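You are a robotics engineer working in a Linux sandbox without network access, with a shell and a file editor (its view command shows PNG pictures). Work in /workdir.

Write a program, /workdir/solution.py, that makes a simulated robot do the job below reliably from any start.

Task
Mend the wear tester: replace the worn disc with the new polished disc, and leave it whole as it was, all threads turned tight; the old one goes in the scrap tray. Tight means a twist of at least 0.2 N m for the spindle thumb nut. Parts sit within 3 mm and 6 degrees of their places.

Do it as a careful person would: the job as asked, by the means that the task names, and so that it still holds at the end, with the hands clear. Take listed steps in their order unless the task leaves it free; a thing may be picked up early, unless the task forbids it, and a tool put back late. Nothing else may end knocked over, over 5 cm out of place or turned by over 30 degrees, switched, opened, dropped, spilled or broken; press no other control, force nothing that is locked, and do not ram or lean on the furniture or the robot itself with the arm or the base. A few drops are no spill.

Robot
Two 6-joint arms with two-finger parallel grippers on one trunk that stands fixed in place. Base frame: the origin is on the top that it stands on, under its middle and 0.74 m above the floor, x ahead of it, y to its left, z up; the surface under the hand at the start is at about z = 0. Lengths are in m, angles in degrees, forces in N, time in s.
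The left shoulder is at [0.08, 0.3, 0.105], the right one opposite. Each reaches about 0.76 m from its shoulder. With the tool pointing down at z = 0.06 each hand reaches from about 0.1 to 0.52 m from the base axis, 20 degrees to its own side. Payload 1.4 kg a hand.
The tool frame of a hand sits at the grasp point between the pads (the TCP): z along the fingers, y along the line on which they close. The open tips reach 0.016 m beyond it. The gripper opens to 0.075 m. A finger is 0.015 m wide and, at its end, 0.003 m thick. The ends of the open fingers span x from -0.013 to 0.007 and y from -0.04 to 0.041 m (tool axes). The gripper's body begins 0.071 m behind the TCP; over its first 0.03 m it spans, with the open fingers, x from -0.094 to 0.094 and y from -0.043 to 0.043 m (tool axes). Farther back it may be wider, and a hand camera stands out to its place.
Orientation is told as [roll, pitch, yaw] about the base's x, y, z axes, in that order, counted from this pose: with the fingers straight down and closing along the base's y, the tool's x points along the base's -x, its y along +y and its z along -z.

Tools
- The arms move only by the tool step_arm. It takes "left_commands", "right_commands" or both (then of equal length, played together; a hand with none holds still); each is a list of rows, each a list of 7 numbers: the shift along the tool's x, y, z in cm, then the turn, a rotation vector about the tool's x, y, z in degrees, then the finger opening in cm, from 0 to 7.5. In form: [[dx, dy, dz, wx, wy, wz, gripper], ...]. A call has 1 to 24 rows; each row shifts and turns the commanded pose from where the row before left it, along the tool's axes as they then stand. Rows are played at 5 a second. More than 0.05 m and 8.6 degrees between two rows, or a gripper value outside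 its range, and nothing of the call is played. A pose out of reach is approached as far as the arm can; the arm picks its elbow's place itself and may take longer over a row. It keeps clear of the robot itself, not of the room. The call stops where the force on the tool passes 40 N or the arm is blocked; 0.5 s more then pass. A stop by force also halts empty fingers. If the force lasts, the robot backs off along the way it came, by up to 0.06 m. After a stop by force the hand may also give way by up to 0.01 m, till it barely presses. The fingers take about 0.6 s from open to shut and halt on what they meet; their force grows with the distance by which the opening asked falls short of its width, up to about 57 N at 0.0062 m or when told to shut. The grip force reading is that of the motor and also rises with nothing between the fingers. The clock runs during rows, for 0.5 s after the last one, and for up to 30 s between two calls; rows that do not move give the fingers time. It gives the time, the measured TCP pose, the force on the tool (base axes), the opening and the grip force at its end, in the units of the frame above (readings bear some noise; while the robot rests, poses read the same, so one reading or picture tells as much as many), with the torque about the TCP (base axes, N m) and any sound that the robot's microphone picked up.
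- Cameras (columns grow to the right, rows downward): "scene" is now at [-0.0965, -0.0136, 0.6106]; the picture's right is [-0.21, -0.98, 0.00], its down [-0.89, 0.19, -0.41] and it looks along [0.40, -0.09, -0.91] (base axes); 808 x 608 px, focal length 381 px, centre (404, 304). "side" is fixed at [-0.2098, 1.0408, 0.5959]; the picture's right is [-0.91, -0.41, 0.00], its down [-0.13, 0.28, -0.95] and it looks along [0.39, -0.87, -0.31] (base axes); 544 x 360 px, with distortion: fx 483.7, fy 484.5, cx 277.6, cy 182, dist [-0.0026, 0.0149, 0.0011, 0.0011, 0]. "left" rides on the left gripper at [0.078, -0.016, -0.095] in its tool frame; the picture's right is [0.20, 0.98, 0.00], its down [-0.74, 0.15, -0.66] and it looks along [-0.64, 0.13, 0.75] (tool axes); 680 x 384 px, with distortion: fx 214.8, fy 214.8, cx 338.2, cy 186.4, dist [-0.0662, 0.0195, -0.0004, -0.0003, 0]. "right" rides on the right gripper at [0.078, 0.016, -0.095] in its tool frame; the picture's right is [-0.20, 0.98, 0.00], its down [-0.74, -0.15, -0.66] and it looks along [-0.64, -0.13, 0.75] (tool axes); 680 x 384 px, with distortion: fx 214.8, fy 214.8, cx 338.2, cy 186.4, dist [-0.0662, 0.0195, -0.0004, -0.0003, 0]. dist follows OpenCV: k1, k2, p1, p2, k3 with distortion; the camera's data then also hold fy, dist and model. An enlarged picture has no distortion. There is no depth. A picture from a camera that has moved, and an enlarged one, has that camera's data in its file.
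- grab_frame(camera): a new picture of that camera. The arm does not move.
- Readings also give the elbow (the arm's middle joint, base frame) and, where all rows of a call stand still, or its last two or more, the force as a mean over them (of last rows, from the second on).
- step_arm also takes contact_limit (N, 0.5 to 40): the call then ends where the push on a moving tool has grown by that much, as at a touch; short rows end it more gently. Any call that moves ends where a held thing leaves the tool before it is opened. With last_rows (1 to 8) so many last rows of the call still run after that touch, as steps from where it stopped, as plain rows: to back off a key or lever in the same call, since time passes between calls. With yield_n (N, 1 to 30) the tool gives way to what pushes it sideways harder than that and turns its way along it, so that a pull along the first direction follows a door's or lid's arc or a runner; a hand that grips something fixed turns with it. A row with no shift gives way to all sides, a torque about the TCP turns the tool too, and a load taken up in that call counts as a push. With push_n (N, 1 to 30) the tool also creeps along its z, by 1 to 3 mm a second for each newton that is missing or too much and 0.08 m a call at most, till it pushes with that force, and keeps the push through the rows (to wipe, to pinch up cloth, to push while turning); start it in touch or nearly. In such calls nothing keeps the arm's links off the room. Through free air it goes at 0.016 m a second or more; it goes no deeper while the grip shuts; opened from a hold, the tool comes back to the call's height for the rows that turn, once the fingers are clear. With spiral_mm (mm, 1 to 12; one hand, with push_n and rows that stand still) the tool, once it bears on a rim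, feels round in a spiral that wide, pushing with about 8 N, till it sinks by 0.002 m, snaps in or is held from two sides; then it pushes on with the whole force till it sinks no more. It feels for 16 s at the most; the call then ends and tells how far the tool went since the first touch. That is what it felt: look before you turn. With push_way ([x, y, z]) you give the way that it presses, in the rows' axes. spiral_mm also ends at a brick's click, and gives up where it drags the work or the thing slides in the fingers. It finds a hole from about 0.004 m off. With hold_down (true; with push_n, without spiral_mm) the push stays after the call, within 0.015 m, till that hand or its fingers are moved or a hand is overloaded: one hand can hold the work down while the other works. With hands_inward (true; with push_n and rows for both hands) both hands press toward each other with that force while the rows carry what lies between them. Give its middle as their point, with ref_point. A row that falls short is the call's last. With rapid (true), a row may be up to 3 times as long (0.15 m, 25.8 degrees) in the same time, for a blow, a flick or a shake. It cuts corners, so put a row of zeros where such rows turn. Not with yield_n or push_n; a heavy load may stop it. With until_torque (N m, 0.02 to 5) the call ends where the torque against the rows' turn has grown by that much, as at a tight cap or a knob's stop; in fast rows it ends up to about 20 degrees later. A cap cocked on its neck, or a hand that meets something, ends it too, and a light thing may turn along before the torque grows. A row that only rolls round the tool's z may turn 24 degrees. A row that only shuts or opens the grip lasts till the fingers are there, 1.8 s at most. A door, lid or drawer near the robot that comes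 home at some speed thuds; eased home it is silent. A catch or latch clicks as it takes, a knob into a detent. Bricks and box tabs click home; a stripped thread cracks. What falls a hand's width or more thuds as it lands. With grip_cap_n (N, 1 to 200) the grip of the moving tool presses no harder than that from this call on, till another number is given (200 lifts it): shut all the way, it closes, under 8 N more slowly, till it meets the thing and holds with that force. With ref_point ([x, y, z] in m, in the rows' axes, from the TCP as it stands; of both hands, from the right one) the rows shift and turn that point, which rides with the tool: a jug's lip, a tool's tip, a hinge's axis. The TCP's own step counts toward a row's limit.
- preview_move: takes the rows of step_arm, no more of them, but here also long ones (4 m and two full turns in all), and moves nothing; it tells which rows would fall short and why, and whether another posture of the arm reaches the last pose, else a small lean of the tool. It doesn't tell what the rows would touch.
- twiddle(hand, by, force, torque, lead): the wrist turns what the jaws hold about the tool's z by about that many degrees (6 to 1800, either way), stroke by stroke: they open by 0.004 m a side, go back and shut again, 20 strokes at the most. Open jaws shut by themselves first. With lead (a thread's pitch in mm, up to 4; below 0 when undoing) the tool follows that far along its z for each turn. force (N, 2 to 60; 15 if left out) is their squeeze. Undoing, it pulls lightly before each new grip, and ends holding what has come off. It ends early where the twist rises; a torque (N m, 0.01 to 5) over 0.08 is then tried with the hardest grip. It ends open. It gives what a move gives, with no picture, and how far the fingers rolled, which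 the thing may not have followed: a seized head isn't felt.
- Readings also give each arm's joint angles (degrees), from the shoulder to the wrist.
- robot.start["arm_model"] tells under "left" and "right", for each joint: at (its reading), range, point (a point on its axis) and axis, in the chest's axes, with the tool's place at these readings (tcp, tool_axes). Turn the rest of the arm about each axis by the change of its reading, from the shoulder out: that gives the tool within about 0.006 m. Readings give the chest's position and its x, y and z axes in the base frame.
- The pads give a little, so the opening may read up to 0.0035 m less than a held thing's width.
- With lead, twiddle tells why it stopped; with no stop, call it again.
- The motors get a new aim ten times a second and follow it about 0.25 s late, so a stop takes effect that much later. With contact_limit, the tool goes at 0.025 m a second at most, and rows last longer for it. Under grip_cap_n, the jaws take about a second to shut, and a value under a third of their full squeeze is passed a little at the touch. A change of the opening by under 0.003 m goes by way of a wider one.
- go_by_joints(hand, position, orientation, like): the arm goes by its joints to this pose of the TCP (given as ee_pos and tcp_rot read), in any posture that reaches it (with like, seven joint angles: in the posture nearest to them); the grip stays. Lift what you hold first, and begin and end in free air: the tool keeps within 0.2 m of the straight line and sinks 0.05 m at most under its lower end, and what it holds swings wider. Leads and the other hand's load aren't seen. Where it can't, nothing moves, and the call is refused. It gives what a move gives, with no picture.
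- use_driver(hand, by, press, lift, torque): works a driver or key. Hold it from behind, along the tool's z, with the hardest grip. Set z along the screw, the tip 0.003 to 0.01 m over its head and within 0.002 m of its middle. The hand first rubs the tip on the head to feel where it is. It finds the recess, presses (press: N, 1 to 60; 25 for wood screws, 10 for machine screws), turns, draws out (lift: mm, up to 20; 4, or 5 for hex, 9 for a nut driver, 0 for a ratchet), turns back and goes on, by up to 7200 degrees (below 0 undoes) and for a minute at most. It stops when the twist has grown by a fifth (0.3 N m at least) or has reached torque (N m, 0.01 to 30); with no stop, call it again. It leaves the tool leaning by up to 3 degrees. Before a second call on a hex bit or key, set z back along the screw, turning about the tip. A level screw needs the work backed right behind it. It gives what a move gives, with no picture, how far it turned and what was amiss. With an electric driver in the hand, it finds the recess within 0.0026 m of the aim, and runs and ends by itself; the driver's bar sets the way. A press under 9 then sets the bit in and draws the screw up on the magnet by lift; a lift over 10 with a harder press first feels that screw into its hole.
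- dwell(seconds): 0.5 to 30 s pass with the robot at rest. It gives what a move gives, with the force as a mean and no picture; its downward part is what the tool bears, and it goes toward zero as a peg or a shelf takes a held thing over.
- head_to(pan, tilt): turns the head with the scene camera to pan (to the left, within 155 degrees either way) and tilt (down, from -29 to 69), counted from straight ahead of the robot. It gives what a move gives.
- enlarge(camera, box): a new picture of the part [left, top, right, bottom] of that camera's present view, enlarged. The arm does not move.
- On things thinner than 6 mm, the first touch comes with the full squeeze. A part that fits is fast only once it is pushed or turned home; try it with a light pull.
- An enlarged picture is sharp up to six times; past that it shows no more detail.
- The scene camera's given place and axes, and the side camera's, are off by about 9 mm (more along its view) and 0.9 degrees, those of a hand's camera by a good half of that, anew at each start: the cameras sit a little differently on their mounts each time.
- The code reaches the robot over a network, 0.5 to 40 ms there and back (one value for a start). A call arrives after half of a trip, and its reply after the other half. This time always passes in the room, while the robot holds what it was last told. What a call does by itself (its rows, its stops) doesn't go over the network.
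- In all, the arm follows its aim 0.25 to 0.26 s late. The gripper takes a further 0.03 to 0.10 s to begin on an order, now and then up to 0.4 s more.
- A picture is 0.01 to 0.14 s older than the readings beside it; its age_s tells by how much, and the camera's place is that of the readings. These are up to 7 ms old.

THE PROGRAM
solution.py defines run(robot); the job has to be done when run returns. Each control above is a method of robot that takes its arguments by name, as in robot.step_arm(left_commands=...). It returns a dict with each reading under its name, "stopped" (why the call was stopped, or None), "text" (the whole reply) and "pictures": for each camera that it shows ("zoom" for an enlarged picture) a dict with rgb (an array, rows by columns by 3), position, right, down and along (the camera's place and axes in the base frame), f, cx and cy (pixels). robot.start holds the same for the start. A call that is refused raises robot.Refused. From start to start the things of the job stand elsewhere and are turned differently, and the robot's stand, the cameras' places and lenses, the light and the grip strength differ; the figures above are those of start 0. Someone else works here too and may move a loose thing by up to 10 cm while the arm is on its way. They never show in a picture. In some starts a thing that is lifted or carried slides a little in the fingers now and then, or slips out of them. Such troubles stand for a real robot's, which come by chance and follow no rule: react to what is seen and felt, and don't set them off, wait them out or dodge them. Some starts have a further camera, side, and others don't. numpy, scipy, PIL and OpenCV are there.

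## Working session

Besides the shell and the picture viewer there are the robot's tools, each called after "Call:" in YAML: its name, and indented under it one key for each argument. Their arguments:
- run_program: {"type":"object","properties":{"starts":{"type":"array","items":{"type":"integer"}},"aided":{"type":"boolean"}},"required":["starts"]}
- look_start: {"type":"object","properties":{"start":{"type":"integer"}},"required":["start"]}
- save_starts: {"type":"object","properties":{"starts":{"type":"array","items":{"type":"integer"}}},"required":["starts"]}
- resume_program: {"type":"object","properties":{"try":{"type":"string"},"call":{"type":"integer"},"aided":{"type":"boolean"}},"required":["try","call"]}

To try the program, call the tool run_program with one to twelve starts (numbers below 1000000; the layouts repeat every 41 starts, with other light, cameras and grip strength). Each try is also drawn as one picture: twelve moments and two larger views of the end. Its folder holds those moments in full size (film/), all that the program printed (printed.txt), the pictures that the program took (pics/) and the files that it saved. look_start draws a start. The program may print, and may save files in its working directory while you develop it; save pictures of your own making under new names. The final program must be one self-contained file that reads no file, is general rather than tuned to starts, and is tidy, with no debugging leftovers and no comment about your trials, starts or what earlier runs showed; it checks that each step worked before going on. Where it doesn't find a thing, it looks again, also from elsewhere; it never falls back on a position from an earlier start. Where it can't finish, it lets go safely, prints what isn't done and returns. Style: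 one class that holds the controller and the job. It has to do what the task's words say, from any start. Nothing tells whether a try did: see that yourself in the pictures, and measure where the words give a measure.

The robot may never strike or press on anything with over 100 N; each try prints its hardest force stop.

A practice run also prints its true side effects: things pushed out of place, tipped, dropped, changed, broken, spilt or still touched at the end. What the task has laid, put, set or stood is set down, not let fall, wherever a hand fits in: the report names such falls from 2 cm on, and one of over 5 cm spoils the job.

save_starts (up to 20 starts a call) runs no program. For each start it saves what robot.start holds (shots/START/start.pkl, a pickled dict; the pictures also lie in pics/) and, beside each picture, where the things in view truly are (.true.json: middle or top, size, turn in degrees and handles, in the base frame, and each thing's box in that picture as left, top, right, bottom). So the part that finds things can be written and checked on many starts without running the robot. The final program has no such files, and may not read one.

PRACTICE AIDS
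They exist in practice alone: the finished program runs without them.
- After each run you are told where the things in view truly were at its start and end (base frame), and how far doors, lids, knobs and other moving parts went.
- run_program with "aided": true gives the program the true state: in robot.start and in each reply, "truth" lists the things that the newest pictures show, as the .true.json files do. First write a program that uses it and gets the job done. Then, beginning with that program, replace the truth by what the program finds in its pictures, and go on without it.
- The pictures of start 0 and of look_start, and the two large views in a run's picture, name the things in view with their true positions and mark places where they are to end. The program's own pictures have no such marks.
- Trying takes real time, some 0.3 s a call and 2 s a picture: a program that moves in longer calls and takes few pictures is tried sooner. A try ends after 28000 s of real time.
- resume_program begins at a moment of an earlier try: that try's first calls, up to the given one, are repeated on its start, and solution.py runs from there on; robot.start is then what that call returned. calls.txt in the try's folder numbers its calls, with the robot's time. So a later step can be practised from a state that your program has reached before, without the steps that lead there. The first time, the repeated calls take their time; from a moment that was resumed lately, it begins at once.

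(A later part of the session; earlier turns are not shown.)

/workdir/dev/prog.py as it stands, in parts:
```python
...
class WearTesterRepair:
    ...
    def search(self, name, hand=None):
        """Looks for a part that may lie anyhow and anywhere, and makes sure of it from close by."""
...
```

```bash
cd /workdir/dev; cat > t50.py <<'E'
import re,glob,os,numpy as np,collections
out=collections.defaultdict(list)
for d in sorted(glob.glob('/workdir/runs/02[2-9]_*')+glob.glob('/workdir/runs/03*')):
    try: L=open(d+'/log.txt').read().split('\n')
    except Exception: continue
    seen=set()
    for i,l in enumerate(L):
        m=re.match(r'  #(\d+) examined mid \[(.*?)\] tilt (\d+).*truth (\[.*?\]) tilt (\d+)',l)
        if not m: continue
        fl=[re.search(r"identify \['(.*?)'\].*share (\S+) n (\d+).* ev (\S+) tilt (\d+)",x) for x in L[i-5:i] if x.startswith('  #%s fit'%m[1])]
        fl=[x for x in fl if x]
        if not fl: continue
        b=min(fl,key=lambda x:(abs(int(x[5])-int(m[3]))>12,-float(x[4])))
        err=np.linalg.norm(np.array(m[2].split(),float)-eval(m[4])); key=(b[1],err<0.045,m[4])
        if key in seen: continue
        seen.add(key); out[b[1],err<0.045].append((float(b[2]),int(b[3]),int(float(b[4]))))
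for k in sorted(out): print(k,len(out[k]),' '.join('%.2f/%d/%d'%x for x in sorted(out[k],key=lambda x:x[2])[:14]))
E
python3 t50.py
```

```text
('bridge', np.False_) 2 0.47/79/14 0.58/68/16
('bridge', np.True_) 59 0.75/66/19 0.98/56/24 0.71/121/36 0.81/129/43 0.88/144/44 0.87/135/44 0.94/128/46 0.61/156/47 0.92/152/49 0.79/157/50 0.78/146/51 0.79/139/51 0.87/180/52 0.93/158/53
('new disc', np.False_) 2 0.88/91/34 0.72/181/43
('new disc', np.True_) 1 0.89/220/92
('nut', np.True_) 6 0.84/121/14 0.90/122/14 0.82/131/17 0.83/113/20 0.92/133/21 0.92/164/29
('pin', np.False_) 3 0.56/75/7 0.67/87/21 0.68/101/21
('pin', np.True_) 13 0.48/107/13 0.56/130/17 0.58/138/18 0.55/108/19 0.60/146/21 0.66/134/27 0.72/174/30 0.84/118/32 0.68/158/37 0.80/171/39 0.86/170/50 0.90/177/51 0.92/234/70
('washer', np.True_) 5 0.75/108/23 0.81/114/33 0.83/119/38 0.80/115/39 0.85/123/40
('weight', np.True_) 4 0.76/134/43 0.92/168/65 0.90/188/71 0.92/166/77
('worn disc', np.True_) 4 0.63/107/1 0.83/134/27 0.73/176/36 0.65/161/66
```

```bash
cd /workdir/dev; ls; wc -l p*.py; cat build.sh
```

```text
G.pkl
GF.pkl
GF2.pkl
all0.png
all1.png
ba.py
ba0.py
bak
bak22
bak25
bak27
bak29
bak32
build.sh
chk.py
e1.py
e2.py
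e3.py
e_10.py
e_11.py
e_12.py
e_13.py
e_14.py
e_15.py
e_16.py
e_3.py
e_4.py
e_5.py
e_6.py
e_7.py
e_8.py
e_9.py
e_big.py
e_big2.py
ed.py
ev.sh
fing0.py
fing1.py
geo.py
hook.py
kin.py
layouts.json
lg.sh
load.py
m.png
mk.sh
mo.py
mosaic.py
off.py
p1_math.py
p2_shapes.py
p3_vision.py
p4_things.py
p5_arms.py
p6_table.py
p7_job.py
prog.py
refit.py
sf.py
sm.py
t1.py
t10.py
t11.py
t12.py
t13.py
t14.py
t2.py
t20.py
t21.py
t22.py
t23.py
t24.py
t25.py
t26.py
t27.py
t28.py
t3.py
t30.py
t31.py
t32.py
t33.py
t34.py
t35.py
t36.py
t37.py
t38.py
t4.py
t40.py
t41.py
t42.py
t43.py
t44.py
t45.py
t46.py
t47.py
t48.py
t49.py
t5.py
t50.py
t6.py
t7.py
t8.py
t9.py
tplan.py
tu.py
tv.py
tw.py
tx.py
vis0.py
x_nut.py
x_nut2.py
x_prev.py
x_sp.py
   104 p1_math.py
    81 p2_shapes.py
   228 p3_vision.py
   235 p4_things.py
    65 p5_arms.py
   164 p6_table.py
  1096 p7_job.py
  1973 prog.py
  3946 total
#!/bin/bash
# build.sh            -> solution.py with the dev hook; build.sh final -> without; extra args: python lines appended
cd /workdir/dev; cat p1_math.py p2_shapes.py p3_vision.py p4_things.py p5_arms.py p6_table.py p7_job.py > /workdir/dev/prog.py
if [ "$1" = final ]; then cp prog.py ../solution.py; else cat prog.py hook.py > ../solution.py; for l in "$@"; do echo "$l" >> ../solution.py; done; fi
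python3 -m py_compile ../solution.py
```

```bash
cd /workdir/dev; cat p1_math.py p2_shapes.py
```

```text
from contextlib import contextmanager
from functools import lru_cache
from itertools import islice, product
from types import SimpleNamespace as NS

import cv2
import numpy as np
from scipy.ndimage import distance_transform_edt, gaussian_filter1d, maximum_filter
from scipy.spatial import ConvexHull
from scipy.spatial.distance import cdist
from scipy.spatial.transform import Rotation

MM = 1e-3
DEG = np.pi / 180
UP = np.array([0.0, 0.0, 1.0])
FINGERS_DOWN = np.diag([-1.0, 1.0, -1.0, 1.0])


# ---------------------------------------------------------------- poses (4 x 4 matrices)

def shift(x=0.0, y=0.0, z=0.0):
    T = np.eye(4)
    T[:3, 3] = x, y, z
    return T


def turn(x=0.0, y=0.0, z=0.0):
    """Pose from a rotation vector in degrees."""
    return motion([0, 0, 0, x * DEG, y * DEG, z * DEG])


def motion(d):
    """Pose from a shift (m) and a rotation vector (rad)."""
    T = shift(*d[:3])
    T[:3, :3] = cv2.Rodrigues(np.array(d[3:], float))[0]
    return T


def rotvec(T):
    return Rotation.from_matrix(T[:3, :3]).as_rotvec()


def inv(T):
    out = np.eye(4)
    out[:3, :3] = T[:3, :3].T
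    out[:3, 3] = -T[:3, :3].T @ T[:3, 3]
    return out


def carry(T, points):
    return np.asarray(points) @ T[:3, :3].T + T[:3, 3]


def at(T, position):
    """The orientation of T at another position."""
    out = T.copy()
    out[:3, 3] = position
    return out


def raised(T, height):
    return shift(z=height) @ T


def unit(v):
    return v / np.maximum(np.linalg.norm(v, axis=-1, keepdims=True), 1e-12)


def wrap(angle, period=360.0):
    return (angle + period / 2) % period - period / 2


def yaw_of(T):
    return np.arctan2(T[1, 0], T[0, 0]) / DEG


def tilt_of(T):
    return np.arccos(np.clip(T[2, 2], -1, 1)) / DEG


def upright(T, height):
    """T stood upright at this height."""
    return shift(T[0, 3], T[1, 3], height) @ turn(z=yaw_of(T))


def difference(A, B):
    """The shift and rotation vector, in base axes, that lead from B to A."""
    return np.r_[A[:3, 3] - B[:3, 3], rotvec(A @ inv(B))]


def exceeds(A, B, limits):
    """Whether two poses differ by more than a distance or an angle."""
    return np.any(np.linalg.norm(difference(A, B).reshape(2, 3), axis=1) > limits)


def nudged(T, d):
    return at(motion(d) @ T, T[:3, 3] + d[:3])


def blend(A, B, s):
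    """The pose a share s of the way from A to B."""
    T = A @ motion(np.r_[0, 0, 0, s * rotvec(inv(A) @ B)])
    return at(T, A[:3, 3] + s * (B[:3, 3] - A[:3, 3]))


# ---------------------------------------------------------------- shapes (given in mm)

GREEN, WHITE, RED, PALE = (135, 170, 145), (230, 226, 216), (200, 38, 46), (160, 170, 160)
YELLOW, BLUE, BRASS = (232, 190, 35), (32, 52, 140), (175, 135, 50)
DARK, BROWN, STRIPE, METAL = (62, 62, 66), (135, 100, 80), (25, 95, 70), (np.nan,) * 3


def solid(corners, colour, lines=(), rings=(), barrel=None, wire=0.0, outline_only=False, rough=0.0):
    """A convex body and those of its edges that are looked for; they may be rough by so much. With no corners
    it is a mere mark, or a wire of the given radius."""
    corners = np.array(corners, float).reshape(-1, 3) * MM
    planes = np.unique(ConvexHull(corners).equations.round(7), axis=0) if len(corners) else None
    return NS(corners=corners, planes=planes, colour=np.array(colour, float), wire=wire * MM, rough=rough * MM,
              outline_only=outline_only, lines=[np.array(line, float) * MM for line in lines],
              rings=[np.array(ring, float) * MM for ring in rings],
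              barrel=None if barrel is None else np.array(barrel, float) * MM)


def cylinder(radius, z0, z1, colour, x=0.0, edges='top foot side', bevel=0.0, rough=0.0):
    """An upright cylinder; its rims are taken at the middle of their bevel."""
    rim, foot, top = radius - bevel / 2, z0 + bevel / 2, z1 - bevel / 2
    corners = [(x + rim * np.cos(a), rim * np.sin(a), z) for a in np.arange(32) * np.pi / 16 for z in (foot, top)]
    rings = [(x, 0, z, rim) for name, z in (('foot', foot), ('top', top)) if name in edges]
    barrel = (x, radius, radius, z0 + bevel, z1 - bevel) if 'side' in edges else None
    return solid(corners, colour, rings=rings, barrel=barrel, rough=rough)


def cone(r0, z0, r1, z1, colour):
    """An upright cone from radius r0 at z0 to a blunt tip of radius r1 at z1."""
    corners = [(r * np.cos(a), r * np.sin(a), z) for a in np.arange(16) * np.pi / 8 for r, z in ((r0, z0), (r1, z1))]
    return solid(corners, colour, rings=[(0, 0, z1, r1)], barrel=(0, r0, r1, z0, z1))


def block(x0, x1, y0, y1, z0, z1, colour, corner=0.0, bevel=0.0, edges=True):
    """An upright box whose upright edges are cut by corner and whose level ones by bevel."""
    levels = [(z0, bevel), (z0 + bevel, 0), (z1 - bevel, 0), (z1, bevel)] if bevel else [(z0, 0), (z1, 0)]
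    lines = []
    for z, inset in levels:
        lines += [[(x0 + corner, y, z), (x1 - corner, y, z)] for y in (y0 + inset, y1 - inset)]
        lines += [[(x, y0 + corner, z), (x, y1 - corner, z)] for x in (x0 + inset, x1 - inset)]
    return solid(lines, colour, lines if edges else (), outline_only=bevel > 0)


def hexagon(across, z0, z1, colour):
    """An upright six-sided prism with two flats facing along y."""
    rim = [(across / 3 ** 0.5 * np.cos(a), across / 3 ** 0.5 * np.sin(a)) for a in np.arange(7) * np.pi / 3]
    lines = [[(*a, z), (*b, z)] for a, b in zip(rim, rim[1:]) for z in (z0, z1)]
    return solid(lines, colour, lines + [[(*a, z0), (*a, z1)] for a in rim[1:]], outline_only=True)


def corners_of(bodies):
    return np.vstack([carry(T, solid.corners) for solids, T in bodies for solid in solids])


def surface_points(solids, spacing):
    """Points spread over the faces of the solids."""
    clouds = []
    for corners in (s.corners for s in solids if len(s.corners)):
        for a, b, c in corners[ConvexHull(corners).simplices]:
            n = int(max(np.linalg.norm(b - a), np.linalg.norm(c - a), np.linalg.norm(c - b)) / spacing) + 1
            u, v = np.triu_indices(n + 1)
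            clouds.append(a + np.outer(u / n, b - a) + np.outer(1 - v / n, c - a))
    points = np.vstack(clouds)
    return points[np.unique((points / spacing).round(), axis=0, return_index=True)[1]]


def distance_to_bodies(points, bodies):
    """Each point's distance to the nearest solid (a lower bound, negative inside)."""
    nearest = np.full(len(points), np.inf)
    for solids, T in bodies:
        local = carry(inv(T), points)
        for solid in solids:
            if solid.planes is not None:
                nearest = np.minimum(nearest, (solid.planes[:, :3] @ local.T + solid.planes[:, 3:]).max(0))
    return nearest


def distance_to_segment(points, a, b):
    s = np.clip((points - a) @ (b - a) / max((b - a) @ (b - a), 1e-9), 0, 1)
    return np.linalg.norm(points - a - np.outer(s, b - a), axis=1)
```

```bash
cd /workdir/dev; cat p3_vision.py p4_things.py
```

```text
# ---------------------------------------------------------------- fitting shapes to pictures

def make_view(picture, pose=None):
    """A picture with its lens; pose is the camera's (x right, y down, z along the view)."""
    if pose is None:
        axes = np.array([picture['right'], picture['down'], picture['along']]).T
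        pose = shift(*picture['position'])
        pose[:3, :3] = Rotation.from_matrix(axes).as_matrix()
    rgb = np.asarray(picture['rgb'], np.float32)
    return NS(rgb=rgb, pose=pose, dist=picture.get('dist'), size=np.array(rgb.shape[1::-1]),
              f=np.array([picture['f'], picture.get('fy', picture['f'])]),
              c=np.array([picture['cx'], picture['cy']]) - 0.5)


def project(view, points):
    local = carry(inv(view.pose), points)
    xy = local[..., :2] / np.maximum(local[..., 2:], MM)
    if view.dist is not None:
        k1, k2, p1, p2, k3 = view.dist
        x, y = xy[..., 0], xy[..., 1]
        r2 = np.minimum(x * x + y * y, 6.0)
        gain = 1 + r2 * (k1 + r2 * (k2 + r2 * k3))
        xy = np.stack([x * gain + 2 * p1 * x * y + p2 * (r2 + 2 * x * x),
                       y * gain + 2 * p2 * x * y + p1 * (r2 + 2 * y * y)], -1)
    return xy * view.f + view.c


def in_picture(view, pixels, margin=0.0):
    return np.all((pixels >= margin) & (pixels <= view.size - 1 - margin), -1)


def magnification(view, points):
    """Pixels a metre at these points."""
    return view.f[0] / np.median(np.linalg.norm(points - view.pose[:3, 3], axis=-1))


def back_project(view, pixels, height):
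    """Where the rays through these pixels meet a level plane."""
    xy = (np.asarray(pixels, float).reshape(-1, 2) - view.c) / view.f
    if view.dist is not None:
        xy = cv2.undistortPoints(xy[:, None], np.eye(3), np.array(view.dist, float))[:, 0]
    rays = np.c_[xy, np.ones(len(xy))] @ view.pose[:3, :3].T
    eye = view.pose[:3, 3]
    return eye + rays * ((height - eye[2]) / np.minimum(rays[:, 2], -1e-6))[:, None]


def sample(image, pixels):
    grid = np.asarray(pixels, np.float32).reshape(len(pixels), -1, 2)
    values = cv2.remap(image, grid, None, cv2.INTER_LINEAR, borderMode=cv2.BORDER_REPLICATE)
    return values.reshape(np.shape(pixels)[:-1] + image.shape[2:])


def cast(bodies, eye, points, grow=0.0):
    """For rays from the eye through the points: the first hit (1 = at the point) and its colour."""
    first = np.full(len(points), np.inf)
    colour = np.full((len(points), 3), np.nan)
    for solids, T in bodies:
        origin = carry(inv(T), eye)
        rays = carry(inv(T), points) - origin
        for solid in solids:
            if solid.planes is None:
                continue
            slope = rays @ solid.planes[:, :3].T
            outside = solid.planes[:, :3] @ origin + solid.planes[:, 3] - grow
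            t = -outside / np.where(np.abs(slope) < 1e-12, 1e-12, slope)
            entries = np.where(slope < 0, t, -np.inf)
            enter, leave = entries.max(1), np.where(slope < 0, np.inf, t).min(1)
            hit = (enter < leave) & (enter > 0) & (enter < first)
            facing_up = solid.planes[entries[hit].argmax(1), :3] @ T[2, :3]
            first[hit] = enter[hit]
            colour[hit] = np.outer(0.75 + 0.25 * np.maximum(facing_up, 0), solid.colour)
    return first, colour


def contours(bodies, eye, spacing):
    """Points and tangents along the bodies' edges and silhouettes, and each point's solid."""
    points, tangents, owners = [], [], []
    for solids, T in bodies:
        origin = carry(inv(T), eye)
        for solid in solids:
            lines, curves = list(solid.lines), []
            if solid.barrel is not None:
                x, r0, r1, z0, z1 = solid.barrel
                away = origin[:2] - (x, 0)
                radius = r0 + (r1 - r0) * (origin[2] - z0) / (z1 - z0)
                spread = np.arccos(np.clip(radius / max(np.linalg.norm(away), 1e-9), -1, 1))
                for a in np.arctan2(away[1], away[0]) + np.array([spread, -spread]):
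                    lines.append(np.array([(x + r * np.cos(a), r * np.sin(a), z) for r, z in ((r0, z0), (r1, z1))]))
            for a, b in lines:
                n = max(int(np.linalg.norm(b - a) / spacing + 0.37), 1)
                curves.append((a + np.outer((np.arange(n) + 0.75) / (n + 0.5), b - a), np.tile(unit(b - a), (n, 1))))
            for x, y, z, radius in solid.rings:
                n = max(int(2 * np.pi * radius / spacing + 0.37), 12)
                cos, sin = np.cos(np.arange(n) * 2 * np.pi / n), np.sin(np.arange(n) * 2 * np.pi / n)
                curves.append((np.c_[x + radius * cos, y + radius * sin, np.full(n, z)], np.c_[-sin, cos, 0 * cos]))
            for curve, tangent in curves:
                for side in (1, -1) if solid.wire else (1,):
                    outward = unit(np.cross(side * tangent, curve - origin))
                    points.append(carry(T, curve + solid.wire * outward))
                    tangents.append(side * tangent @ T[:3, :3].T)
                    owners += [solid] * len(curve)
    return np.vstack(points), np.vstack(tangents), owners


def visible_edges(view, bodies, others, spacing):
    """Edge points of the bodies that this view shows, with the change of colour across each."""
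    eye, scene = view.pose[:3, 3], bodies + others
    points, tangents, owners = contours(bodies, eye, spacing)
    ahead = (points - eye) @ view.pose[:3, 2] > 0.02
    index = np.flatnonzero(ahead & in_picture(view, project(view, points), 3))
    wire = np.array([owners[i].wire for i in index])
    clearance = (cast(scene, eye, points[index], -0.35 * MM)[0] - 1) * np.linalg.norm(points[index] - eye, axis=1)
    index = index[clearance > -2 * wire]
    points, across = points[index], unit(np.cross(tangents[index], points[index] - eye))
    pixels = project(view, points)
    along = unit(project(view, points + 0.1 * MM * tangents[index]) - pixels)
    normal = np.c_[-along[:, 1], along[:, 0]]
    normal *= np.sign(np.sum(normal * (project(view, points + MM * across) - pixels), 1))[:, None]
    (far_a, colour_a), (far_b, colour_b) = (cast(scene, eye, points + side * 0.8 * MM * across) for side in (-1, 1))
    far_a, far_b = ((far - 1) * np.linalg.norm(points - eye, axis=1) for far in (far_a, far_b))
    keep = np.minimum(far_a, far_b) > -9 * MM
    for k, i in enumerate(index):
        if owners[i].wire:
            colour_a[k] = owners[i].colour
        elif owners[i].planes is None:
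            colour_a[k] = np.nan
        elif owners[i].outline_only:
            keep[k] &= np.ptp(np.nan_to_num(unit(np.array([colour_a[k], colour_b[k]]))), axis=0).max() > 1e-6
    change = colour_b - colour_a
    keep &= ~(np.linalg.norm(change, axis=1) < 12)
    return NS(index=index[keep], points=points[keep], pixels=pixels[keep], normal=normal[keep],
              along=along[keep], change=unit(change[keep]), rough=np.array([owners[i].rough for i in index[keep]]))


def edge_strength(gradient, change):
    """How well colour gradients (edge, place, rgb) match the expected changes; 0 to 1."""
    size = np.linalg.norm(gradient, axis=-1)
    signed = np.sum(gradient * change[:, None], -1)
    signed = np.where(signed > 0.45 * size, signed, 0.0)
    strength = np.where(np.isnan(change[:, :1]), 0.6 * size, signed)
    return strength / (strength + 12.0)


def match_edges(view, edges, reach):
    """Pixel offset along each normal to the best picture edge, and that edge's strength."""
    steps = np.arange(-reach - 3, reach + 3.01, 0.5)
    line = edges.pixels[:, None] + steps[:, None] * edges.normal[:, None]
    profile = sum(sample(view.rgb, line + k * edges.along[:, None]) for k in (-1.5, 0, 1.5)) / 3
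    strength = edge_strength(2 * gaussian_filter1d(profile, 1.6, axis=1, order=1), edges.change)
    left, mid, right = strength[:, :-2], strength[:, 1:-1], strength[:, 2:]
    peaks = (mid > left) & (mid >= right) & (mid > 0.17) & (np.abs(steps[1:-1]) <= reach)
    merit = peaks * mid * np.exp(-0.5 * (steps[1:-1] / (0.7 * reach)) ** 2)
    rows, best = np.arange(len(merit)), merit.argmax(1)
    a, b, c = left[rows, best], mid[rows, best], right[rows, best]
    fine = np.clip(0.25 * (a - c) / np.minimum(a - 2 * b + c, -1e-9), -0.25, 0.25)
    return steps[1:-1][best] + fine, np.where(merit[rows, best] > 0, b, 0.0)


def likely_shifts(view, edges, reach, count):
    """The picture shifts, up to reach pixels, at which the expected edges show best."""
    pick = np.linspace(0, len(edges.pixels) - 1, min(len(edges.pixels), 260)).astype(int)
    step = max(reach / 16, 1.0)
    soft = cv2.GaussianBlur(view.rgb, (0, 0), step)
    span = np.arange(-reach, reach + 0.01, step)
    grid = np.stack(np.meshgrid(span, span), -1).reshape(-1, 2)
    spots, reach_out = edges.pixels[pick, None] + grid, step * edges.normal[pick, None]
    gradient = (sample(soft, spots + reach_out) - sample(soft, spots - reach_out)) / 2
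    score = edge_strength(gradient, edges.change[pick]).mean(0).reshape(len(span), -1)
    peaks = np.flatnonzero((score == maximum_filter(score, 5)) & (score > 0.75 * score.max()))
    return grid[peaks[np.argsort(-score.ravel()[peaks])][:count]]


def pixel_jacobian(view, points, pivot):
    """Pixels per small motion of the points, the motion given in the pivot's frame."""
    base = project(view, points)
    moved = [carry(pivot @ motion(1e-5 * e) @ inv(pivot), points) for e in np.eye(6)]
    return np.stack([(project(view, m) - base) / 1e-5 for m in moved], -1)


def fit_shapes(view, bodies, others, pivot, sigma, search, spacing, enough=0.0):
    """Moves the bodies as one until their edges lie on those in the view.

    sigma is the expected error (3 shifts, 3 turns in the pivot's frame) and search the farthest
    that an edge may be off (m). Until it finds the share enough of the edges, it tries again from
    scattered poses. Gives the motion, the share of edges found and their number.
    """
    prior = np.diag(1 / np.square(sigma))

    def moved(d):
        D = pivot @ motion(d) @ inv(pivot)
        return D, [(solids, D @ T) for solids, T in bodies]

    def refine(d, reaches):
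        for reach in reaches:
            D, now = moved(d)
            edges = visible_edges(view, now, others, spacing)
            if len(edges.points) == 0:
                return NS(d=d, motion=D, count=0, share=0.0, merit=0.0, evidence=0.0)
            scale = max(0.55 * MM * magnification(view, edges.points), 1.0)
            offset, strength = match_edges(view, edges, reach * scale)
            J = pixel_jacobian(view, edges.points, at(pivot, carry(D, pivot[:3, 3])))
            J, offset = np.einsum('ni,nij->nj', edges.normal, J) / np.sqrt(scale), offset / np.sqrt(scale)
            step = np.zeros(6)
            for width in np.array([1.6, 1.2, 0.9, 0.7, 0.7]) * reach:
                weight = strength * np.maximum(1 - ((offset - J @ step) / width) ** 2, 0) ** 2
                information = J.T @ (weight[:, None] * J) + prior
                step = np.linalg.solve(information, J.T @ (weight * offset) - prior @ d)
            d = np.r_[d[:3] + step[:3], rotvec(motion(step) @ motion(d))]
        good = (strength > 0) & (np.abs(offset - J @ step) < np.maximum(edges.rough / (0.55 * MM) * np.sqrt(scale), 1))
        return NS(d=d, motion=moved(d)[0], count=int(good.sum()), share=good.mean(),
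                  merit=weight.sum() / (len(good) + 20), evidence=weight.sum() - 0.2 * len(good))

    def attempt(d):
        edges, starts = visible_edges(view, moved(d)[1], others, spacing), [d]
        reach = search * magnification(view, edges.points) if len(edges.points) >= 8 else 0
        if reach > 4:
            J = pixel_jacobian(view, edges.points, pivot)
            gain = np.linalg.solve(np.einsum('nij,nik->jk', J, J) / len(J) + prior, J.mean(0).T)
            starts += [d + gain @ s for s in likely_shifts(view, edges, reach, 3) if np.abs(s).max() > 2]
        best = max((refine(start, (7, 5, 3.5)) for start in starts), key=lambda found: found.merit)
        return refine(best.d, (3, 2.5, 2))

    best = attempt(np.zeros(6))
    for d in np.random.default_rng(0).normal(0, 1.5, (12, 6)) * sigma:
        if best.share < enough:
            best = max(best, attempt(d), key=lambda found: found.evidence)
    return best


@lru_cache
def finger_solids(gap):
    """Both fingers in the tool frame, with the outline that the hand's own camera sees."""
    tip_in, tip_out, tip_far = (6.9, 0, 16), (6.85, 3.16, 14.2), (-5.75, 0, 15.8)
    bend, shoulder, root_far = (7.2, 7.6, -11.6), (7.2, 23.5, -49.6), (-49.4, 0, -44.5)
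    middle = (-25.6, 0, -11.6)
    solids = []
    for side in (-1, 1):
        def place(*points):
            return [(x, side * (gap / MM / 2 + y), z) for x, y, z in points]
        solids += [solid(place(tip_in, tip_out, tip_far, bend, middle, (7.2, 0, -11.6), (-20, 7.6, -11.6)), DARK,
                         [place(tip_out, bend), place(tip_in, tip_far), place(tip_far, middle)]),
                   solid(place(bend, middle, (7.2, 0, -11.6), shoulder, root_far, (7.2, 0, -62), (7.2, 26, -62),
                               (-60, 0, -62), (-60, 22, -62)), DARK,
                         [place(bend, (7.2, 21.1, -43.9)), place(middle, (-42.3, 0, -34.6))])]
    return solids


GRIPPER_BODY = [block(-94, 8, -46, 46, -100, -67, DARK, edges=False), cylinder(32, -165, -100, DARK, -44, edges='')]
CAMERA_BODY = [block(8, 98, -40, 40, -125, -72, DARK, edges=False)]
BACKDROP = [block(-2000, 2000, -2000, 2000, 300, 320, PALE, edges=False),
            block(-400, -380, -2000, 2000, -2000, 300, PALE, edges=False)]
TABLE = ([block(-2000, 2000, -2000, 2000, -20, 0, GREEN, edges=False)], np.eye(4))
ARM_FOOT = [block(-34, 34, -100, 100, 0, 8, DARK, edges=False), cylinder(35, 8, 100, DARK, edges='')]
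POLE = (np.zeros(3), np.array([-0.1, 0, 0.6]), 0.06)  # bears the head
FINGERTIP = np.array([1, 0, 16]) * MM
WIDE_OPEN, FINGER_ROOM = 75 * MM, 10 * MM
WAYPOINT = np.array([6, 0.025, 0.025, 6, 6, 6])  # a way's points lie this far apart, in an arm's polar terms
LIFTS = 0.0, 0.03, 0.06, 0.1, 0.15, -0.03, -0.06  # of a way over the higher of its ends
# Bearings and rolls of a hand that looks for something. Rolled, its camera shows the table by the arm's foot.
LOOKOUTS = [(-45, 90), (10, -90), (-45, 0), (45, 0), (0, 0), (80, 0), (-80, 0), (20, 0), (-20, 0), (-60, -90), (40, 90)]
MOST_LAG = np.array([15 * MM] * 3 + [4 * DEG] * 3)
MOST_ERROR = 60 * MM, 14 * DEG  # of the readings; a look that tells of more is not believed
MOST_JUMP = 22 * MM, 6.5 * DEG  # of that error from look to look; more means that the tester was moved
NARROW, WIDE = 6 * MM, 28 * MM  # how far off a thing may be at a second and at a first look
GOOD_FIT = 0.7  # the share of a thing's edges


@lru_cache
def hand_cloud(gap):
    return np.vstack([surface_points(finger_solids(gap), 8 * MM), surface_points(GRIPPER_BODY + CAMERA_BODY, 0.02)])


def thing(solids, outline, height, colour, symmetry, **traits):
    """A thing with its origin on its foot. outline: (x0, x1, y0, y1) from above; symmetry: the turn that leaves
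    it the same (0 if round)."""
    return NS(solids=solids, outline=np.array(outline) * MM, height=height * MM, colour=colour, symmetry=symmetry,
              spacing=np.clip((outline[1] - outline[0]) / 50, 1.2, 2.5) * MM, **{'waist': height / 2 * MM, **traits})


def loose_part(solids, size, colour, tips, leans, symmetry=0, waist=None, rests=(0, 90), sway=50):
    """A thing of a size (length, width, height) that is gripped across its width, with the fingertips at the
    height tips and the tool leaning by one of leans, the best first. Its body's middle is at the height waist.
    It can rest at the tilts in rests, and falls back to them from as far as sway."""
    length, width, height = size
    return thing(solids, (-length / 2, length / 2, -width / 2, width / 2), height, colour, symmetry,
                 width=width * MM, waist=(waist or height / 2) * MM, tips=tips * MM, leans=leans,
                 rests=rests, sway=sway, reversible=waist is None)


def bore(radius, *levels, x=0.0):
    """The mouths of an upright hole."""
    return solid([], METAL, rings=[(x, 0, z, radius) for z in levels])


# The tester's frame: origin on the table under the spindle, x along the bridge toward the pin.
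THINGS = {
    'tester': thing([block(-99.7, 119.7, -67, 56.7, 4.5, 44, WHITE, 4, 1.8),
                     solid([], DARK, rings=[(0, 0, 45.9, 38.5)], wire=1.9),
                     solid([], STRIPE, [[(-60, -66.8, 35.6), (80, -66.8, 35.6)]], wire=1.0),
                     cylinder(10.8, 44, 93, DARK, -72, 'foot side'), cylinder(10.8, 44, 93, DARK, 88, 'foot side'),
                     cylinder(4, 93, 109, METAL, -72, ''), cylinder(6, 93, 109, METAL, 88, ''),
                     cylinder(20, 44, 58, METAL, edges=''), cylinder(4, 58, 82, METAL, edges='')],
                    (-100, 120, -67, 57), 44, WHITE, 360),
    'stand': thing([block(-42, 42, -42, 42, 2.4, 4.5, DARK, 2, 0.7), cylinder(20, 4.5, 16, DARK, edges='')],
                   (-42, 42, -42, 42), 16, DARK, 90),
    'tray': thing([block(-59, 59, -59, 59, 0, 4, RED, edges=False)]
                  + [block(*wall, 0, 27.5, RED, 0.5, 0.8) for a, b in ((-60, -54), (54, 60))
                     for wall in ((a, b, -60, 60), (-60, 60, a, b))], (-60, 60, -60, 60), 28, RED, 90),
    'bridge': loose_part([block(-94, 94, -14, 14, 0.3, 11.8, RED, 7), cylinder(10.7, 11.8, 24, BRASS, 15, 'foot side'),
                          bore(4.5, 0.3, 11.8, x=-80), bore(6.5, 0.3, 11.8, x=80), bore(5.6, 0.3, x=15)],
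                         (188, 28, 24), RED, 1.5, (0, 5, 10), 360, waist=6, rests=(0, 90, 180)),
    'pin': loose_part([cone(4.9, 5, 0.8, 0, METAL), cylinder(4.9, 5, 58.6, METAL, edges='side'),
                       hexagon(21, 58.6, 69.8, DARK), cylinder(3.9, 69.8, 100, METAL, edges='side'),
                       cone(3.9, 100, 2.75, 102, METAL)], (24, 22, 102), DARK, 54, (), 60, waist=64, rests=(84,)),
    'weight': loose_part([cylinder(24, 0, 24, YELLOW, bevel=0.8)], (48, 48, 24), YELLOW, 3, (20, 25, 30, 35)),
    'nut': loose_part([cylinder(12.9, 4.3, 15, BRASS, rough=0.6), cylinder(7.7, 0, 4.3, METAL, edges='foot side'),
                       bore(5, 15), bore(4.3, 0)],
                      (26.6, 26.6, 15), BRASS, 4.5, (0,), waist=9.6, rests=(0, 90, 180), sway=20),
    'washer': loose_part([cylinder(14, 0, 8, BLUE, bevel=0.6), bore(4.5, 8)], (28, 28, 8), BLUE, 0.8, (0, 5, 10)),
    'worn disc': loose_part([cylinder(29, 0, 8, METAL, bevel=0.8), bore(4.7, 8)], (58, 58, 8), BROWN, -1,
                            (10, 17, 24, 30, 3)),
    'new disc': loose_part([cylinder(29, 0.6, 8.2, METAL, bevel=0.8), bore(4.4, 8)], (58, 58, 8), PALE, -3,
                           (8, 15, 0, 22, -10, -20, -30)),
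}
BRIDGE = THINGS['bridge']

# (part, what it sits on): x and z of its seat, and the height at which it comes free (mm).
SEATS = {('weight', 'pin'): (0, 70, 102), ('pin', 'bridge'): (15, -27, 24), ('bridge', 'tester'): (8, 93, 109),
         ('nut', 'tester'): (0, 74, 83.5), ('washer', 'tester'): (0, 66, 83.5), ('worn disc', 'tester'): (0, 58, 83.5),
         ('new disc', 'tester'): (0, 58, 83.5), ('new disc', 'stand'): (0, 16, 24), ('worn disc', 'tray'): (0, 4, 28)}
AS_FOUND = {'weight': 'pin', 'pin': 'bridge', 'bridge': 'tester', 'nut': 'tester', 'washer': 'tester',
            'worn disc': 'tester', 'new disc': 'stand'}
STEPS = [('weight', 'table'), ('bridge', 'table'), ('nut', 'table'), ('washer', 'table'), ('worn disc', 'tray'),
         ('new disc', 'tester'), ('washer', 'tester'), ('nut', 'tester'), ('bridge', 'tester'), ('weight', 'pin')]
AS_LEFT = dict(STEPS, pin='bridge')
PITCH, THREAD, NUT_OPENING = 1.25 * MM, 8 * MM, 56 * MM
PRESS = 16 * MM  # the most that the aim leads a load that is set down; the joints give about 1 N a millimetre
TIGHT = 0.45  # N m as read, which includes the joints' friction
LEVELS = np.array([0, 4, 44, 58, 66, 105]) * MM  # of the faces on which a dropped part can come to rest
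TABLE_LEAN, MOST_LEAN = 38, 52  # of the tool: where its body would meet the table, and at the very most
# The pin stays in the bridge's bush. How far its tip is under the bridge, by what bears the bridge:
BUSH = SEATS['pin', 'bridge'][0] * MM
PIN_DROP = {'tester': 27 * MM, 'table': 0.0, 'hand': 34.6 * MM}


def seat(name, support):
    x, z, _ = SEATS[name, support]
    return shift(x * MM, 0, z * MM)


def engagement(name, support):
    """How far a part has to rise to come free of its support."""
    _, z, free = SEATS.get((name, support), (0, 0, 0))
    return (free - z) * MM


def grip_on(part, lean, tips):
    """The tool's pose in a part's frame, heading along its x, the lowest fingertip at the height tips."""
    T = turn(y=-lean) @ FINGERS_DOWN
    return at(T, (tips + 6 * MM * np.sin(abs(lean) * DEG)) * UP - T[:3, :3] @ FINGERTIP)


def centred(part, held, planned):
    """A part's pose in the tool frame once the fingers have pushed it to their middle and squared it."""
    squared = turn(y=rotvec(held @ inv(planned))[1] / DEG) @ planned
    return at(squared, np.where([0, 1, 0], middle(part, planned), middle(part, held))) @ shift(z=-part.waist)


def middle(part, T):
    return carry(T, part.waist * UP)


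def lowest(solids, T):
    return corners_of([(solids, T)])[:, 2].min()


def flipped(part, T):
    return T @ shift(z=part.height) @ turn(x=180)


def tipped(part, T, tilt):
    """T turned about the part's middle so that its axis leans this far from the vertical."""
    hinge, pivot = unit(np.cross(UP, T[:3, 2]) + 1e-9 * T[:3, 1]), middle(part, T)
    return shift(*pivot) @ turn(*(tilt - tilt_of(T)) * hinge) @ shift(*-pivot) @ T


def nearest_rest(part, T):
    """The tilt at which a part can rest that is near to its tilt at T, or None."""
    tilt = min(tilt_of(T), 180 - tilt_of(T)) if part.reversible else tilt_of(T)
    return next((rest for rest in part.rests if abs(tilt - rest) < (4 if part is BRIDGE else 10)), None)


def bears(ground, centre, level):
    """Whether one of the ground bodies has a face at this level under the centre."""
    below, above = distance_to_bodies(np.array([[*centre[:2], level + z] for z in (-MM, 3 * MM)]), ground)
    return below < 5 * MM and abs(above - 3 * MM) < 1.5 * MM


def settled(part, T, ground):
    """The pose near T in which a part stands or lies on a level face of the ground bodies, if there is one."""
    rest, reach = nearest_rest(part, T), 10 * MM
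    if rest is not None:
        T, reach = tipped(part, T, rest), 22 * MM if part is BRIDGE else reach
    low = T[2, 3] if tilt_of(T) < 1 else lowest(part.solids, T)
    drops = [low - level for level in LEVELS if abs(low - level) < reach and bears(ground, middle(part, T), level)]
    return raised(T, -min(drops, key=abs, default=min(low, 0.0)))


def lies(part):
    """The ways in which a part may lie, as poses about its middle; the bridge's length stays along x."""
    if part is BRIDGE:
        ways = [turn(z=yaw) @ turn(x=roll) for yaw in (0, 180) for roll in range(0, 360, 45)]
    elif part is THINGS['pin']:
        ways = [turn(z=yaw) @ turn(y=part.rests[0]) @ turn(z=30) for yaw in range(0, 360, 12)]
    else:
        ways = [turn()] + [turn(z=yaw) @ turn(y=25) for yaw in range(0, 360, 90)]
        ways += [turn(z=yaw) @ turn(y=90) for yaw in range(0, 180, 30)]
        ways += [way @ turn(x=180) for way in ways if not part.reversible]
    return [way @ shift(z=-part.waist) for way in ways]


def rivals(part, T):
    """T and the other poses in which a part that shows about there may lie."""
    frames = [shift(*middle(part, T))]
    if part is BRIDGE:
        frames = [at(T, middle(part, T)) @ shift(slide) for slide in (0, -2 * BUSH, 2 * BUSH)]
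    return [T] + [frame @ way for frame in frames for way in lies(part)]


def grips_around(part, T):
    """Tool poses that take a part lying anyhow, across its width or its height, each with the width gripped."""
    if part is BRIDGE:
        closings = [(shift(x, 0, part.waist) @ turn(x=roll), 2 * part.waist if roll % 180 else part.width)
                    for x in (-0.022, 0.05, -0.06, 0.075) for roll in range(0, 360, 90)]
    else:
        closings = [(shift(z=part.waist) @ turn(z=spin), part.width) for spin in range(0, 360, 15)]
        closings += [(shift(z=part.height / 2) @ turn(x=roll), part.height) for roll in (90, -90)]
    for local, width in closings:
        straight = T @ local
        y = straight[:3, 1].copy()
        if abs(y[2]) < 0.72 - 0.27 * (part is not BRIDGE) and width < WIDE_OPEN:
            z = unit(y * y[2] - UP)
            straight[:3, :3] = np.transpose([np.cross(y, z), y, z])
            for lean in np.linspace(-TABLE_LEAN, TABLE_LEAN, 9):
                tool = straight @ turn(y=lean) @ shift(z=-7 * MM)
                yield raised(tool, max(lowest(part.solids, T) + MM - lowest(finger_solids(width), tool), 0)), width


def resting_grip(part, held):
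    """How to set down a part that has the pose held in the tool frame: so that it comes to rest as nearly upright
    as the tool can lean. Gives the tool's pose over the spot, the part's tilt then and the tilt that it falls to,
    or None."""
    if part.reversible and held[2, 2] > 0:
        held = flipped(part, held)
    hinge = unit(np.cross(held[2, :3] * (part is not BRIDGE, 1, 0) + (0, 1e-9, 0), -UP))
    for rest in part.rests:
        for off in sorted(range(-part.sway, part.sway + 1, 2), key=abs):
            T = turn(*(rest + off) * hinge)
            tool = shift(*-middle(part, T)[:2], -lowest(part.solids, T)) @ T @ inv(held)
            if tilt_of(tool) > 180 - MOST_LEAN and lowest(GRIPPER_BODY + CAMERA_BODY, tool) > 4 * MM:
                return NS(tool=tool, tilt=rest + off, rest=rest)
    return None
```

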